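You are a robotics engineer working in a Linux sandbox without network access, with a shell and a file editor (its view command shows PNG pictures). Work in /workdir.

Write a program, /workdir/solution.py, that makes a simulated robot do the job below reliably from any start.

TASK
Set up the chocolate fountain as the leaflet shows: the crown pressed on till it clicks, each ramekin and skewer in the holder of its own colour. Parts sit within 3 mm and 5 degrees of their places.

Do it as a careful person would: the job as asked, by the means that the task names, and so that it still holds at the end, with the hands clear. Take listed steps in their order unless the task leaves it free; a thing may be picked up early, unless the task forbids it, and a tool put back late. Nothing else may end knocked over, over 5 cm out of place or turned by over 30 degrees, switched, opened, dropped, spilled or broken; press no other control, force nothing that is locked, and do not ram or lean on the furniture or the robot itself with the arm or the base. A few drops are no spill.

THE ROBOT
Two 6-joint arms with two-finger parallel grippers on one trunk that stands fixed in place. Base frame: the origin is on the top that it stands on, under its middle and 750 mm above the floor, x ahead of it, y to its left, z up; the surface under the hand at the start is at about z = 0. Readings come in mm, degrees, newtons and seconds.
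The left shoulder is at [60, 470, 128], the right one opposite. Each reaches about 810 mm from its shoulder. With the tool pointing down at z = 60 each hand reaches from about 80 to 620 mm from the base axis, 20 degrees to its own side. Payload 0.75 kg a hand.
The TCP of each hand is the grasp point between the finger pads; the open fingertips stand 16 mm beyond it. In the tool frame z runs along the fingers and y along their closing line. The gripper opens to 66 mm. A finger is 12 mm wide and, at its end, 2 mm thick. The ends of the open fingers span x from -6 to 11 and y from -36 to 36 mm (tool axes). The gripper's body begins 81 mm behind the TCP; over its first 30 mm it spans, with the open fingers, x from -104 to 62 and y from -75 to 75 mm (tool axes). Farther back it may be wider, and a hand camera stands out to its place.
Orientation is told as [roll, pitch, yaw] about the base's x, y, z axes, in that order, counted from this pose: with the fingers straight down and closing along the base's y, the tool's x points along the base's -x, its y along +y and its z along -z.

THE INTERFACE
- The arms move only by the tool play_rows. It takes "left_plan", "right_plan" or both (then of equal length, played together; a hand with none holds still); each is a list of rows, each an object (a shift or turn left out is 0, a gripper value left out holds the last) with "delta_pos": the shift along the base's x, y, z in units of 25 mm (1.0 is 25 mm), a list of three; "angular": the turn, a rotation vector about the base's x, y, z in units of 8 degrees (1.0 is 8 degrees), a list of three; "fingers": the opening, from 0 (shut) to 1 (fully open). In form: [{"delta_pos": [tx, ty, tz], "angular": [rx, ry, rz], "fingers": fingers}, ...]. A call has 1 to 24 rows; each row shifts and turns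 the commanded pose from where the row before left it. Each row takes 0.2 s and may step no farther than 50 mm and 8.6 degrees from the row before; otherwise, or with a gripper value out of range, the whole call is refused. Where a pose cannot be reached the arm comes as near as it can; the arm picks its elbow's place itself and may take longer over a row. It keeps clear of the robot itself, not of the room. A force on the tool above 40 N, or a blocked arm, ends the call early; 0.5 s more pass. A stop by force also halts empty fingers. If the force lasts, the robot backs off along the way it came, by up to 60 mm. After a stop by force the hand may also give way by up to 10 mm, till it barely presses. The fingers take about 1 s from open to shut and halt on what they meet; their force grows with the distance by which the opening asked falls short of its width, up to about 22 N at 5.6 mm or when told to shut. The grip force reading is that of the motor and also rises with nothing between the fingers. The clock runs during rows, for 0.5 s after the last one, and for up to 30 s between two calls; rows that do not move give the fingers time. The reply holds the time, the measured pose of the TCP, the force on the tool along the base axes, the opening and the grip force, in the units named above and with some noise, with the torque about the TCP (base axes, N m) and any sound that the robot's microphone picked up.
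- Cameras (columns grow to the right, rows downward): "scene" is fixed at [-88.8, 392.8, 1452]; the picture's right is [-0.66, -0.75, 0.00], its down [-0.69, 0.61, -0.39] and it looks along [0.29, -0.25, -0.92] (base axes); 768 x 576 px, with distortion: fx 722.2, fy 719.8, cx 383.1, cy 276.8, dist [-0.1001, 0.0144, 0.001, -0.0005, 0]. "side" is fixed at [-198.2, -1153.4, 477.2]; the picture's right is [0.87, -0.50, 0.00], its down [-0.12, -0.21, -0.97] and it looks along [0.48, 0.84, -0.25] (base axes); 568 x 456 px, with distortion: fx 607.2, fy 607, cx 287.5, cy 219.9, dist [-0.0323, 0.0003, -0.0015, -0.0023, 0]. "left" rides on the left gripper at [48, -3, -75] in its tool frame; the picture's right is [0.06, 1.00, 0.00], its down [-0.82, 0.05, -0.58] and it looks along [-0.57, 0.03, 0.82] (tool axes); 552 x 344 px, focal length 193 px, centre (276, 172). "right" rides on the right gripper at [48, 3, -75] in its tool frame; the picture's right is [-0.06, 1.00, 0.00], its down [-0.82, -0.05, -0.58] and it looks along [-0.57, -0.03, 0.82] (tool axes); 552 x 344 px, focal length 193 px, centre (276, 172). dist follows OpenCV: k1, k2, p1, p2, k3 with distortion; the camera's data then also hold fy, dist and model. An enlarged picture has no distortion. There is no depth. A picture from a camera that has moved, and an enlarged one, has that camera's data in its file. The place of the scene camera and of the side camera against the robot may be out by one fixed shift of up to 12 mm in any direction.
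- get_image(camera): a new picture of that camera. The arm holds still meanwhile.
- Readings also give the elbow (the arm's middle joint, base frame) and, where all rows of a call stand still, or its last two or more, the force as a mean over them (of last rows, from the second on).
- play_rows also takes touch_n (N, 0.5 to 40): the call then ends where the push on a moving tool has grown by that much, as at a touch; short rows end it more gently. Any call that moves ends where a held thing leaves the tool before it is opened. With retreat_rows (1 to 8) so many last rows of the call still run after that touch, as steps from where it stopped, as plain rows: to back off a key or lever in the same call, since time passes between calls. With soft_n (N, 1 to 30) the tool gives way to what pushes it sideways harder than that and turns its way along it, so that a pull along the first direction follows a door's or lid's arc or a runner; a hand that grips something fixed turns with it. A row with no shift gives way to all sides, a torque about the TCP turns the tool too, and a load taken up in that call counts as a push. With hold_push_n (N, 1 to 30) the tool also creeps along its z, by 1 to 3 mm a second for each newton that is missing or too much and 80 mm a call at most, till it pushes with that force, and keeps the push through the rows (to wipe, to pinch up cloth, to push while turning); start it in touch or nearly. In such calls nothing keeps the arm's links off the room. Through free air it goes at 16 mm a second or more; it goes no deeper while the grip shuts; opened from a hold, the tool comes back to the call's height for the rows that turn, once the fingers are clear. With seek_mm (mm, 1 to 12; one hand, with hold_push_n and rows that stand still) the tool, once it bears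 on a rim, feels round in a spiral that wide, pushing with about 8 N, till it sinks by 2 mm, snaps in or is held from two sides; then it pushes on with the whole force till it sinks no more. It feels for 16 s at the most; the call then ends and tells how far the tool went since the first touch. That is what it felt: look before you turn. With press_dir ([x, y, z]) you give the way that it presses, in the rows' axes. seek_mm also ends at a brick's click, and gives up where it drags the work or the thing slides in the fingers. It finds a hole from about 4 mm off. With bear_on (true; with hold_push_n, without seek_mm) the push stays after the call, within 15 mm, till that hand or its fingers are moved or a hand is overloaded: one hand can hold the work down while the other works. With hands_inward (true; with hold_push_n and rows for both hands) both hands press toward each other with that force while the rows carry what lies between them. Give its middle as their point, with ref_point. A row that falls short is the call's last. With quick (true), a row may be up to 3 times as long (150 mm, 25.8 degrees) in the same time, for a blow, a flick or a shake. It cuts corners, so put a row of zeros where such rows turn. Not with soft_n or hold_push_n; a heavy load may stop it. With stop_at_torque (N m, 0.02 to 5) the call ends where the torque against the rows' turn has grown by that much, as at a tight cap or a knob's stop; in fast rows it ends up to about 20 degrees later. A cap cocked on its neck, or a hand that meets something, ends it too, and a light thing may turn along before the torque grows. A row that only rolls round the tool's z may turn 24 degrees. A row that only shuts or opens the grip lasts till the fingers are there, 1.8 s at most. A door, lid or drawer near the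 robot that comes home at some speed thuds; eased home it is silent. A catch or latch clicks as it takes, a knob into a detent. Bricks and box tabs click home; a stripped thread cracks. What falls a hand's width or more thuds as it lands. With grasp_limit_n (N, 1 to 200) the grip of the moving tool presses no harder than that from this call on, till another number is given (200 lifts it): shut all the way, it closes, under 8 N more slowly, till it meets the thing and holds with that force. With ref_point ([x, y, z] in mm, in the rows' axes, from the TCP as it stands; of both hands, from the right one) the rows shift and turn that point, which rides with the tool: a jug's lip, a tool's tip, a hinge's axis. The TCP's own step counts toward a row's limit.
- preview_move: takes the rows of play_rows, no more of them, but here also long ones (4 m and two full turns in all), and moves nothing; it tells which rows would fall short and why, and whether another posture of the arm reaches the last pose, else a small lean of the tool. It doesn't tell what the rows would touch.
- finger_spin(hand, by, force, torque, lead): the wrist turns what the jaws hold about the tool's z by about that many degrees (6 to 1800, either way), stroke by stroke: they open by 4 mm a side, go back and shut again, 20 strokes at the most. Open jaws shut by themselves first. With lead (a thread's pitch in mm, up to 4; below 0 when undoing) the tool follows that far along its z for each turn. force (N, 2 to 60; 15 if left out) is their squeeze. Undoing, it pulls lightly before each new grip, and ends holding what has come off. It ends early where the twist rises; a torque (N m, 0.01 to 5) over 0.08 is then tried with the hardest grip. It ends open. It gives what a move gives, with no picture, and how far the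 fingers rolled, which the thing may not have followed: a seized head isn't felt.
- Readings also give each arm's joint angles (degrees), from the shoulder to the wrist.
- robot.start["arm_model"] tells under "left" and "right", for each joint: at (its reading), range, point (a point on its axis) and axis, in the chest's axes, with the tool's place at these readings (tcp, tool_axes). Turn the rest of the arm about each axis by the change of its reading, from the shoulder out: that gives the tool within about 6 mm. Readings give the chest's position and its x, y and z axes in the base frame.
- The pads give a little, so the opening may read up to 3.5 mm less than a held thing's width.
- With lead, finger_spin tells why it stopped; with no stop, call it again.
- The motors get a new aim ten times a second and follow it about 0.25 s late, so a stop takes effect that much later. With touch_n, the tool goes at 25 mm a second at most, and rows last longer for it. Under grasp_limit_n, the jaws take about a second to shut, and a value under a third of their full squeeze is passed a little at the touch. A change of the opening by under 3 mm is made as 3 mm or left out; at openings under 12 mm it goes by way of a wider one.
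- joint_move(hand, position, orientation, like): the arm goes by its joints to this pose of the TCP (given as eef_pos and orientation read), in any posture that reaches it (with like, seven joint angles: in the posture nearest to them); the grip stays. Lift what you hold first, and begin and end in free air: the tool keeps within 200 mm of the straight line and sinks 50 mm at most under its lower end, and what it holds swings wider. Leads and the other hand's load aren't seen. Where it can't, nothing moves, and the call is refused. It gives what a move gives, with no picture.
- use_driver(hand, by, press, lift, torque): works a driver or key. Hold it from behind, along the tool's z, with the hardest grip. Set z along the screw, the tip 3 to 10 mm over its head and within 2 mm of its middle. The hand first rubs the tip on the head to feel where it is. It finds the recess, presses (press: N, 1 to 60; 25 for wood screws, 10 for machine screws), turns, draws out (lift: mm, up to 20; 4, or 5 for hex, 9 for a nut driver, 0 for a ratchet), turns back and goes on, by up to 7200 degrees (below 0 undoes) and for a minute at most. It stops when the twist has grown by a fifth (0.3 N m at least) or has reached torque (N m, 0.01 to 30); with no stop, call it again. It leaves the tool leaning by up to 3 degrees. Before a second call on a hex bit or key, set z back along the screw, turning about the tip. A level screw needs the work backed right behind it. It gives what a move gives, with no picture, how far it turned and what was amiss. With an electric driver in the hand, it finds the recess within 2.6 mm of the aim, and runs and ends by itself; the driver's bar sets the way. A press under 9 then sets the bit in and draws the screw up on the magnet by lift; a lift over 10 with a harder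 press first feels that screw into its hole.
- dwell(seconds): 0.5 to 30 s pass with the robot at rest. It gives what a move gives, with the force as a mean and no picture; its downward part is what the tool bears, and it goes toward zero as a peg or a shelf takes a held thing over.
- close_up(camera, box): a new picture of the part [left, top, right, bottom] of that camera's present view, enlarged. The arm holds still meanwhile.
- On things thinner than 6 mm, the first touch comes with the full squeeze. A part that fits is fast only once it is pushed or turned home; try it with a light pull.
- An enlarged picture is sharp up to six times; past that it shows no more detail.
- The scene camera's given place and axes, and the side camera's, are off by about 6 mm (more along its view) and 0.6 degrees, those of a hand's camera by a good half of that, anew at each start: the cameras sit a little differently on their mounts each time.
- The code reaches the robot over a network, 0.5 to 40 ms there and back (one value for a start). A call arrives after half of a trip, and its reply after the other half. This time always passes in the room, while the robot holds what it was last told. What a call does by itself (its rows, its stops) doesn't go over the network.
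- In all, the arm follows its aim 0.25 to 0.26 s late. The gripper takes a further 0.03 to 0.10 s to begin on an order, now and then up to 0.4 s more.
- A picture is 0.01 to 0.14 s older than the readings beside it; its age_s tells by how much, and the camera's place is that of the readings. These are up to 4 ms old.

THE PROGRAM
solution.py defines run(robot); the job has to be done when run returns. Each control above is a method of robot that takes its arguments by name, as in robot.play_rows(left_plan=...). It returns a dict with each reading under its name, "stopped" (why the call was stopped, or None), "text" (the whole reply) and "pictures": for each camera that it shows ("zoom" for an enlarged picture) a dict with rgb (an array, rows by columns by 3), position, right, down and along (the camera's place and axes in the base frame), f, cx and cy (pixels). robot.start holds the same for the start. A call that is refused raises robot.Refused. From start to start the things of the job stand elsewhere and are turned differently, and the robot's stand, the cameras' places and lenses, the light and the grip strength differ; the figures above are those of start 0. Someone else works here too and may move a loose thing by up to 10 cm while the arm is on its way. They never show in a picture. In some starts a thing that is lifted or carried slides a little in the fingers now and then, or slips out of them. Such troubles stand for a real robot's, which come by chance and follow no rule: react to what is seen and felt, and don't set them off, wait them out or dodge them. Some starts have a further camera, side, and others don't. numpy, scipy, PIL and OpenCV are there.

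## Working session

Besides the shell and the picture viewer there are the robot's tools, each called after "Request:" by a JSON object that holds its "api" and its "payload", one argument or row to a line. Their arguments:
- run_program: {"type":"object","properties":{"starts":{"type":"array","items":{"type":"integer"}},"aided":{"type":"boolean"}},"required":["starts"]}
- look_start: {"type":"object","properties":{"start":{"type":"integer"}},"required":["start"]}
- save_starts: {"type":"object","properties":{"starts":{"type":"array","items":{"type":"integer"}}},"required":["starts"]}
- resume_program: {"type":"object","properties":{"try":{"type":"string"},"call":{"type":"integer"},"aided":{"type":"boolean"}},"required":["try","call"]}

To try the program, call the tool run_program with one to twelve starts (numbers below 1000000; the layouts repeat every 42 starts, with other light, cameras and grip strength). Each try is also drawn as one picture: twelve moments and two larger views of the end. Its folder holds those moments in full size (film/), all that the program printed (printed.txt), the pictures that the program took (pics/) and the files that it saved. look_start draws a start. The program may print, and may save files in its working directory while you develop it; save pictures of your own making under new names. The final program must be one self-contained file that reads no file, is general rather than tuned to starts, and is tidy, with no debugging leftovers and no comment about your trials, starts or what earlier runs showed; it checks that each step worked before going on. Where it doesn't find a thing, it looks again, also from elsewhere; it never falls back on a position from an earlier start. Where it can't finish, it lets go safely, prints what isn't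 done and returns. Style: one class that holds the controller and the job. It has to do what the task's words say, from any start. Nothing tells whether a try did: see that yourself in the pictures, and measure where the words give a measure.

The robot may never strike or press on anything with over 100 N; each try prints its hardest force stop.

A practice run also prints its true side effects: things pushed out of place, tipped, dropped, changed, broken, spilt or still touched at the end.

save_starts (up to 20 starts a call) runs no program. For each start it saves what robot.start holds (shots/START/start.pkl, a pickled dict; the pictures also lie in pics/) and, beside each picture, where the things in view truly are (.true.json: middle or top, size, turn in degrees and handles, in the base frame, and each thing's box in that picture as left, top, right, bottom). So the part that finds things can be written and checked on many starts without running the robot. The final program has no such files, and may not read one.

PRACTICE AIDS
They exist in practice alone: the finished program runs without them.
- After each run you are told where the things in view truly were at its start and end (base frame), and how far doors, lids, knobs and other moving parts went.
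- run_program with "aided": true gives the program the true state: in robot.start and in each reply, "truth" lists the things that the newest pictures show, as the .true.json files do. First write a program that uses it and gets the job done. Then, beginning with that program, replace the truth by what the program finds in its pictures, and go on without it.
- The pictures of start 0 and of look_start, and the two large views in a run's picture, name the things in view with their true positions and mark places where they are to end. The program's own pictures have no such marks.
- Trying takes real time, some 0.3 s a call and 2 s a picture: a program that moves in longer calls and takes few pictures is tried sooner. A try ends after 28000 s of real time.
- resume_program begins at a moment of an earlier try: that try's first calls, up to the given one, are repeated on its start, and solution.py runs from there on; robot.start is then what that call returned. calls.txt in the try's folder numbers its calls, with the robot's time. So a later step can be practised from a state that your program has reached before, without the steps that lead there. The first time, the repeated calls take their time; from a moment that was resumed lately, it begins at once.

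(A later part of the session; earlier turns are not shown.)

```bash
cd /workdir/dev; cat src/c_kinds.py; cat src/a_geometry.py
```

```text
# ---------------------------------------------------------------- the job

def kind(width, low, depth, lean, lift, rests=(), seat=None, gates=(), leans=range(-90, 91, 5), high=None):
    """How a kind of part is held, found and fitted.

    width: across the place where it is gripped; low: height on it of the fingers' lowest corner;
    depth: how far the fingertips reach past its axis; lean: the tool's best angle to that axis;
    lift: how far it is raised to come free; rests: tilts in which it may lie about;
    seat: height of its foot over the base's;
    gates: for each narrow place on the way down, the height over the seat at which it is met,
    the height on the part that meets it, and how nearly it has to be hit;
    leans: the angles that will do; high: what low is for a part that is taken upside down.
    """
    return Record(width=width, low=low, depth=depth, lean=lean, lift=lift, rests=rests, seat=seat, gates=gates,
                  rise=gates[0][0] + 22 if gates else 0, leans=leans, high=high)


ANY_LEAN = range(-150, 151, 5)
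KINDS = {
    "ramekin": kind(54, 16, 13, 15, 30, (0, 22, 45, 69, 90), 12, [(6, 0, 1.0)], ANY_LEAN, 33),
    "basin": kind(58, 6, 7, 10, 30, (0, 8), 66, [(18, 0, 0.8), (6, 0, 0.9)]),
    "auger": kind(9, 126, 10, 20, 35, (0, 90), 70, [(14, 0, 0.8)]),
    "tower": kind(42, 59, 13, 45, 30, (0, 87), 70, [(142, 0, 2.0), (124, 0, 0.9), (12, 0, 0.9)]),
    "large tier": kind(49.2, 20.3, 5, 20, 30, (0, 12), 109.2, [(87, 16, 2.5), (52, 16, 1.5), (27, 16, 0.6)]),
    "medium tier": kind(43.2, 17.3, 5, 20, 30, (0, 13), 140, [(59, 13, 2.5), (47, 13, 1.5), (24, 13, 0.6)]),
    "small tier": kind(37.2, 15.3, 5, 20, 30, (0, 15), 167, [(34, 11, 2.5), (22, 11, 0.6)]),
    "crown": kind(50.6, 10, 9, 20, 30, (0, 25, 46, 68, 88), 191, [(21, 0, 2.5), (9, 0, 0.6)], ANY_LEAN, 24.5),
    "skewer": kind(12, 105, 13, 17, 44, (0, 88), 12, [(30, 0, 1.2)], range(5, 31, 5)),
}
# Grips by which a skewer is passed from hand to hand.
BY_THE_NECK = kind(12, 82, 9, 85, 44, leans=(-90, -85, -80, -75, 75, 80, 85, 90))
BY_THE_END = kind(12, 110, 9, 60, 44)
ORDER = tuple(KINDS)
ON_THE_TOWER = ORDER[4:8]
# Holders on the base: their places, and radius and height of a circle that shows their colour.
HOLDERS = {"ramekin": (RINGS, 25.8, 18.1), "skewer": (TUBES, 6.6, 42.1)}
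BOARD_TOP = 12.0
# Corners of the board and the table, from the middle of the skewers' rack; x of the table's edge behind the mast.
BOARD = (np.array([-277.0, -143.0]), np.array([33.0, 702.0]))
TABLE = (np.array([-520.0, -320.0]), np.array([130.0, 870.0]))
NEAR_EDGE = -45
WORKSPACE = [np.array([x, y, BOARD_TOP]) for x in (20, 260, 500) for y in (-440, -200, 40, 280, 500)]
CELL = 127
# Room that the hand leaves to other things: as a rule, and where a part can't be got at otherwise.
GAPS = (2.5, -1, -4)
# Shares of a shape's edges that a fit must find: where it is expected, where it is sought, to end a search.
FOUND, LIKELY, CERTAIN = 0.42, 0.5, 0.7
# Views of the base for calibrating: bearing, lean and roll of the tool, aim past its middle, least distance.
LOOKOUTS = [(0, 5, 0, 0, 300), (-35, 20, 0, 0, 300), (-20, 30, 70, 0, 300), (0, 40, 110, 0, 280),
            (0, 25, 30, 0, 280), (15, -10, 0, 0, 280), (40, 20, 0, 0, 300), (20, 30, -70, 0, 300),
            (0, 40, -110, 0, 280), (0, 25, 0, 110, 220), (20, 15, 0, 70, 180), (0, 5, 0, 60, 180)]


def among(thing, things):
    return any(thing is other for other in things)


def missing(parts):
    """One of each kind of the parts whose place isn't known."""
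    return {part.kind: part for part in parts if part.frame is None}


def bodies(things):
    return [(SHAPES[thing.kind], thing.frame) for thing in things]


def middle(name, frame):
    return apply(frame, SHAPES[name][0].middle)


def outline(part):
    return apply(part.frame, surface_points(part.kind))


def colour_of(fit):
    """The colour of a fitted skewer's handle, or of a ramekin's rim, wall or bottom, whichever is on top."""
    if fit.kind == "ramekin":
        radius, height = (25.9, 35.1) if fit.frame[2, 2] > 0.6 else (27.1, 24) if fit.frame[2, 2] > -0.6 else (15, -0.1)
        points = apply(fit.frame, circle(radius, height, 60))
        points = points[np.argsort(points[:, 2])[40:]]
    else:
        points = apply(fit.frame, np.r_[circle(5.6, 126.8, 16), circle(3, 128.1, 16), circle(6.1, 105, 16)])
    return colour_at(fit.view, points, [(SHAPES[fit.kind], fit.frame)])


"""Sets up the chocolate fountain: ramekins, basin, auger, tower, tiers, crown, skewers.

Every part is a turned solid of known profile.  Its pose is found by fitting that profile's
edges to a picture: roughly with the scene camera, finely with the camera of the hand that
is about to take or place it.  Lengths are in mm, angles in radians unless said otherwise,
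and a pose is a 4 x 4 matrix in the base frame whose z is the axis of the part or tool.
"""
import itertools
import math
from functools import lru_cache
from types import SimpleNamespace as Record

import cv2
import numpy as np
from scipy.ndimage import gaussian_filter
from scipy.optimize import least_squares, linear_sum_assignment
from scipy.sparse.csgraph import dijkstra
from scipy.spatial import KDTree
from scipy.spatial.transform import Rotation

DEG = math.pi / 180
UP = np.array([0.0, 0.0, 1.0])


# ---------------------------------------------------------------- rigid motions

def pose(rotation=np.eye(3), position=(0, 0, 0)):
    rotation, position = np.asarray(rotation), np.asarray(position)
    out = np.zeros(np.broadcast_shapes(rotation.shape[:-2], position.shape[:-1]) + (4, 4))
    out[..., :3, :3], out[..., :3, 3], out[..., 3, 3] = rotation, position, 1
    return out


def turn(axis, angle):
    """Rotation about x, y or z (axis 0, 1 or 2), for one angle or an array of them."""
    i, j = (axis + 1) % 3, (axis + 2) % 3
    out = np.zeros(np.shape(angle) + (3, 3))
    out[..., axis, axis] = 1
    out[..., i, i] = out[..., j, j] = np.cos(angle)
    out[..., j, i] = np.sin(angle)
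    out[..., i, j] = -out[..., j, i]
    return out


def from_vector(vector):
    return Rotation.from_rotvec(vector).as_matrix()


def to_vector(rotation):
    return Rotation.from_matrix(rotation).as_rotvec()


def inverse(frame):
    return np.linalg.inv(frame)


def apply(frame, points):
    points = np.asarray(points, float)
    if points.ndim == 1:
        return frame[..., :3, :3] @ points + frame[..., :3, 3]
    return points @ np.swapaxes(frame[..., :3, :3], -1, -2) + frame[..., None, :3, 3]


def shifted(frame, offset):
    return pose(frame[..., :3, :3], frame[..., :3, 3] + offset)


def twist(motion, centre):
    """The motion given as a shift and a rotation vector about centre."""
    rotation = from_vector(motion[3:6])
    return pose(rotation, centre - rotation @ centre + motion[:3])


def norm(vectors):
    return np.linalg.norm(vectors, axis=-1)


def angle_between(a, b):
    return math.atan2(norm(np.cross(a, b)), a @ b)


def with_axis(frame, axis):
    """The frame, turned about its origin by the shortest way till its z lies along axis."""
    across = np.cross(frame[:3, 2], axis)
    rotation = from_vector(across / max(norm(across), 1e-9) * angle_between(frame[:3, 2], axis))
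    return pose(rotation @ frame[:3, :3], frame[:3, 3])


def polar(radius, degrees, z=0.0):
    return np.array([radius * math.cos(degrees * DEG), radius * math.sin(degrees * DEG), z])


def circle(radius, z, count, phase=0.0):
    angle = (np.arange(count) + phase) * 2 * np.pi / count
    return np.stack([radius * np.cos(angle), radius * np.sin(angle), np.full(count, z)], 1)


# ---------------------------------------------------------------- the arms

SHOULDERS = {"left": (60.0, 470.0, 128.0), "right": (60.0, -470.0, 128.0)}
JOINT_SIGNS = {"left": (-1, 1, 1, -1, 1, -1), "right": (1, 1, 1, 1, 1, 1)}
JOINT_AXES = (2, 1, 1, 2, 1, 2)
LINKS = np.array([[0, 0, 0], [59.55, 0, 300], [0, 0, 200], [0, 0, 100], [0, 0, 104.7], [0, 0, 95.05]])
LOWEST = np.radians([-175, -104, 2, -175, -105, -175])
HIGHEST = np.radians([175, 70, 178, 175, 126, 175])
ELBOW_STRAIGHT = math.atan2(LINKS[1, 0], LINKS[1, 2])
LEAST_STEP = np.radians([0.04, 0.15, 0.10, 0.05, 0.05, 0.10])
DOWNWARD = np.diag([-1.0, 1.0, -1.0])
FULL_OPENING = 66.0
PADS = np.array([3.0, 0.0, 8.0])
# Cross-sections of a finger in the tool frame: z, least x, greatest x, thickness.
FINGER = np.array([(16, -3, 9.5, 2.5), (0, -7, 11.5, 6), (-25, -16, 18, 14), (-50, -27, 27, 24),
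                   (-75, -27, 27, 28)])
# Spheres (x, y, z, radius) that cover the gripper's rail, its motor and both camera housings.
GRIPPER = np.array([(x, y, -97, 19) for x in (-9, 13) for y in (-59, -35, -12, 12, 35, 59)]
                   + [(0, 0, -130, 36), (0, 0, -165, 36), (-46, 0, -128, 22), (49, 0, -84, 17)]
                   + [(x, y, z, 21) for x, z in ((-86, -116), (-70, -110)) for y in (-9, 9)])


def chain(shoulder, joints):
    """The tool's pose and the places of shoulder, elbow, forearm and wrist."""
    rotation, place = np.eye(3), np.asarray(shoulder)
    places = []
    for i, (axis, link) in enumerate(zip(JOINT_AXES, LINKS)):
        rotation = rotation @ turn(axis, joints[..., i])
        place = place + rotation @ link
        places.append(place)
    return pose(rotation, place), places[:4]


def solve(shoulder, tool, near=np.zeros(6)):
    """Joint angles for a tool pose, with the wrist posture nearest to near; NaN out of reach."""
    wrist = tool[..., :3, 3] - (LINKS[4, 2] + LINKS[5, 2]) * tool[..., :3, 2] - shoulder
    upper, fore = norm(LINKS[1]), LINKS[2, 2] + LINKS[3, 2]
    with np.errstate(invalid="ignore"):
        bend = np.arccos((norm(wrist) ** 2 - upper ** 2 - fore ** 2) / (2 * upper * fore))
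    waist = np.arctan2(wrist[..., 1], wrist[..., 0])
    lean = (np.arctan2(norm(wrist[..., :2]), wrist[..., 2])
            - np.arctan2(fore * np.sin(bend), upper + fore * np.cos(bend)))
    rest = np.swapaxes(turn(2, waist) @ turn(1, lean + bend), -1, -2) @ tool[..., :3, :3]
    first, second = (np.stack([waist, lean - ELBOW_STRAIGHT, bend + ELBOW_STRAIGHT,
                               np.arctan2(sign * rest[..., 1, 2], sign * rest[..., 0, 2]),
                               sign * np.arccos(np.clip(rest[..., 2, 2], -1, 1)),
                               np.arctan2(sign * rest[..., 2, 1], -sign * rest[..., 2, 0])], -1)
                     for sign in (1, -1))
    nearer = abs(first - near)[..., 3] <= abs(second - near)[..., 3]
    return np.where(nearer[..., None], first, second)


def lag(joints, way):
    """By how much each joint trails its command, from the arm's weight and the way it last turned."""
    _, (_, elbow, _, wrist) = chain(np.zeros(3), joints)
    outreach = (elbow + wrist) @ polar(1, joints[0] / DEG) / 600
    sag = np.array([0, -0.25 - 0.85 * outreach, -0.55, 0, -0.05, 0])
    friction = np.array([0.12, 0.24 + 0.48 * abs(outreach), 0.38, 0.12, 0.18, 0.12])
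    return (sag + friction * way) * DEG


def span(first, second):
    """A length for the way between two postures."""
    ends = [chain(np.zeros(3), joints)[0][..., :3, 3] for joints in (first, second)]
    return np.maximum(norm(ends[1] - ends[0]), 250 * abs(second - first).max(-1))


def strain(joints):
    """How awkward a posture is; infinite where the arm can't take it."""
    bend, wrist = joints[..., 2] - ELBOW_STRAIGHT, abs(joints[..., 4])
    margin = np.minimum(joints - LOWEST, HIGHEST - joints).min(-1)
    cost = (np.maximum(0, 45 - bend / DEG) / 22) ** 2 + (np.maximum(0, 30 - wrist / DEG) / 12) ** 2
    cost = cost + (joints[..., 3] / 1.3) ** 2 + (joints[..., 5] / 2.5) ** 2 + np.maximum(0, 15 - margin / DEG) / 10
    return np.where((margin > 5 * DEG) & (bend > 15 * DEG) & (wrist > 8 * DEG), cost, np.inf)


@lru_cache(None)
def finger_spheres(opening):
    spheres = []
    for z in (14.7, 9, 2, -6, -15, -25, -37, -50, -66):
        low, high, thick = (np.interp(-z, -FINGER[:, 0], FINGER[:, k]) for k in (1, 2, 3))
        radius = thick / 2
        spheres += [(x, side * (opening / 2 + radius), z, radius) for side in (-1, 1)
                    for x in np.linspace(low + radius, high - radius, 3)]
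    return np.array(spheres)


# ---------------------------------------------------------------- the parts

# Profiles: radius, height, how well that circle shows, how well the next wall's outline shows.
PROFILES = {
    "plate": [(0, 0, 0, 0), (137.2, 0, 1, 1), (137.2, 11, .5, 0), (136, 12, 0, 0), (62.8, 12, .5, .7),
              (57, 66.3, .7, .7), (57, 72, 1, 0), (48.3, 72, 1, 0), (45.5, 69, 0, 0), (45.5, 66, .7, 0),
              (2.9, 66, 0, 1), (2.9, 82, 0, 0), (1.8, 84, 0, 0), (0, 84, 0, 0)],
    "ring": [(27, 12, .5, .5), (27, 18, 1, 0), (25.5, 18, .3, 0), (22.5, 15.5, .5, 0), (22.5, 12, 1, 0)],
    "tube": [(7.8, 12, 1, 1), (7.8, 42, 1, 0), (5.4, 42, .7, 0), (2.4, 39, 1, 0), (2.4, 12, 0, 0)],
    "socket": [(0, 0, 0, 0), (7.8, 0, .7, .7), (7.8, 26, 1, 0), (5.4, 26, 1, 0), (2.4, 23, 0, 0),
               (2.4, 1, 0, 0), (0, 1, 0, 0)],
    "stand": [(0, -12, 0, 0), (42, -12, 0, 0), (42, 0, 0, 0), (0, 0, 0, 0)],
    "plinth": [(0, -12, 0, 0), (28, -12, 0, 0), (28, 0, 0, 0), (0, 0, 0, 0)],
    "ramekin": [(0, 0, 0, 0), (22, 0, .7, .7), (22, 7.6, 0, .5), (27, 12.6, 0, .7), (27, 35, 1, 0),
                (24.8, 35, 1, 0), (24.8, 28, 0, 0), (19, 28, 0, 0), (16, 42, 0, 0), (0, 43, 0, 0)],
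    "basin": [(4.4, 0, 0, 0), (44.5, 0, .5, .5), (44.5, 11, 0, .5), (76, 25, .5, .5), (76, 40, 1, 0),
              (74, 40, 1, 0), (74, 26.5, .5, 0), (42, 10, .7, 0), (42, 3.7, .7, 0), (29, 3.7, .7, .5),
              (29, 16, 1, 0), (27.1, 16, 1, 0), (24.6, 13.4, 1, 0), (24.6, 3.7, 1, 0), (4.4, 3.7, 1, 0),
              (4.4, 0, 0, 0)],
    "auger": [(0, 0, 0, 0), (10.3, 0, .7, .7), (10.3, 16, .7, 0), (9.3, 16.2, 0, 0), (9.3, 120, 0, 0),
              (4.4, 121, 0, 0), (4.4, 126, 0, 1), (4.4, 142, 1, 0), (0, 142, 0, 0)],
    "tower": [(12, 0, 0, 0), (24, 0, .5, .5), (24, 53, 1, 0), (23, 54, .7, 0), (21, 54, .7, .5),
              (21, 81, 1, 0), (20, 82, .7, 0), (18, 82, .7, .5), (18, 106, 1, 0), (17, 107, .7, 0),
              (15, 107, .7, .5), (15, 129, 1, 0), (14, 130, .7, 0), (12, 130, 1, 0), (12, 0, 0, 0)],
    "large tier": [(21.4, 16, 0, 0), (40, 14, 0, 0), (50, 8, 0, 0), (55, 0, 0, 0), (57, 0, .8, .8),
                   (55.6, 5.3, 0, .8), (50.9, 11.2, 0, .8), (40.9, 16.7, 0, .8), (24.6, 19, .8, .8),
                   (24.6, 29, 1, 0), (21.4, 29, 1, 0), (21.4, 16, .8, 0)],
    "medium tier": [(18.4, 13, 0, 0), (32, 11, 0, 0), (39, 6.5, 0, 0), (43, 0, 0, 0), (45, 0, .8, .8),
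                    (43.8, 4.6, 0, .8), (40.1, 9.7, 0, .8), (33.5, 13.9, 0, .8), (21.6, 16, .8, .8),
                    (21.6, 26, 1, 0), (18.4, 26, 1, 0), (18.4, 13, .8, 0)],
    "small tier": [(15.4, 11, 0, 0), (25, 9, 0, 0), (29, 5.5, 0, 0), (32, 0, 0, 0), (34, 0, .8, .8),
                   (33.5, 3.4, 0, .8), (31.1, 8, 0, .8), (26.6, 12.1, 0, .8), (18.6, 14, .8, .8),
                   (18.6, 24, 1, 0), (15.4, 24, 1, 0), (15.4, 11, .8, 0)],
    "crown": [(15.2, 9.4, 0, 0), (15.2, 0, 1, 0), (18.3, 0, .8, .7), (18.3, 11.5, .7, .7), (25.3, 17, .7, .7),
              (25.3, 27, 1, 0), (22.7, 27, 1, 0), (22.7, 18.6, .7, 0), (15.6, 12.4, .7, 0),
              (11.3, 12.4, 1, 0), (11.3, 9.4, .7, 0), (15.2, 9.4, 0, 0)],
    "skewer": [(0, 0, 0, 1), (1.9, 3.2, 0, 1), (1.9, 78.8, 0, 1), (6, 81.3, .7, 1), (6, 126, 0, 1),
               (5.2, 127.6, 0, 1), (3.5, 128, 0, 0), (0, 128, 0, 0)],
}
FLIGHT = Record(radius=10.5, low=19.0, high=123.0, pitch=17.33, thickness=1.5)
RINGS = [polar(105, degrees) for degrees in (136, 180, 224)]
TUBES = [polar(120, degrees) for degrees in (86, 65, 44, -44, -65, -86)]
SOCKET_PITCH = 39
SOCKETS = [np.array([0, SOCKET_PITCH * (2.5 - k), 0]) for k in range(6)]


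def solid(name, at=(0, 0, 0)):
    profile = np.array(PROFILES[name], float)
    middle = np.array([0, 0, (profile[:, 1].min() + profile[:, 1].max()) / 2])
    radius = np.hypot(profile[:, 0], profile[:, 1] - middle[2]).max()
    return Record(name=name, profile=profile, at=np.array(at, float), middle=middle, radius=radius)


SHAPES = {name: [solid(name)] for name in PROFILES}
SHAPES["base"] = [solid("plate")] + [solid("ring", at) for at in RINGS] + [solid("tube", at) for at in TUBES]
SHAPES["rack"] = [solid(name, at) for at in SOCKETS for name in ("socket", "plinth")]
SHAPES["full rack"] = [solid(name, at) for at in SOCKETS for name in ("socket", "skewer")]


@lru_cache(None)
def distance_field(name):
    """Distance from the solid over radius and height: half-millimetre cells from z = -60 on."""
    cells = np.rint((np.array(PROFILES[name])[:, :2] + (0, 60)) * 2).astype(np.int32)
    free = np.ones(cells.max(0)[::-1] + 120, np.uint8)
    cv2.fillPoly(free, [cells], 0)
    return cv2.distanceTransform(free, cv2.DIST_L2, cv2.DIST_MASK_PRECISE) / 2


def distance_from(shape, frame, points):
    """Distance of each point from the shape, or 60 where it is farther off."""
    out = np.full(len(points), 60.0)
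    for item in shape:
        offset = points - apply(frame, item.at + item.middle)
        near = np.flatnonzero(np.einsum("ij,ij->i", offset, offset) < (item.radius + 50) ** 2)
        local = offset[near] @ frame[:3, :3] + item.middle
        field = distance_field(item.name)
        row = np.clip(local[:, 2] * 2 + 120.5, 0, field.shape[0] - 1).astype(int)
        column = np.minimum(norm(local[:, :2]) * 2 + 0.5, field.shape[1] - 1).astype(int)
        out[near] = np.minimum(out[near], field[row, column])
    return out


@lru_cache(None)
def surface_points(name):
    profile = np.array(PROFILES[name], float)[:, :2]
    along = np.r_[0, np.cumsum(norm(np.diff(profile, axis=0)))]
    corners = (np.array(PROFILES[name])[:, 3] > 0) | (profile[:, 1] == profile[:, 1].max())
    stations = np.unique(np.r_[along[corners], np.arange(0, along[-1], 18)])
    rings = [(np.interp(s, along, profile[:, 0]), np.interp(s, along, profile[:, 1])) for s in stations]
    return np.concatenate([circle(r, z, int(np.clip(r / 2.5, 4, 16))) for r, z in rings])
```

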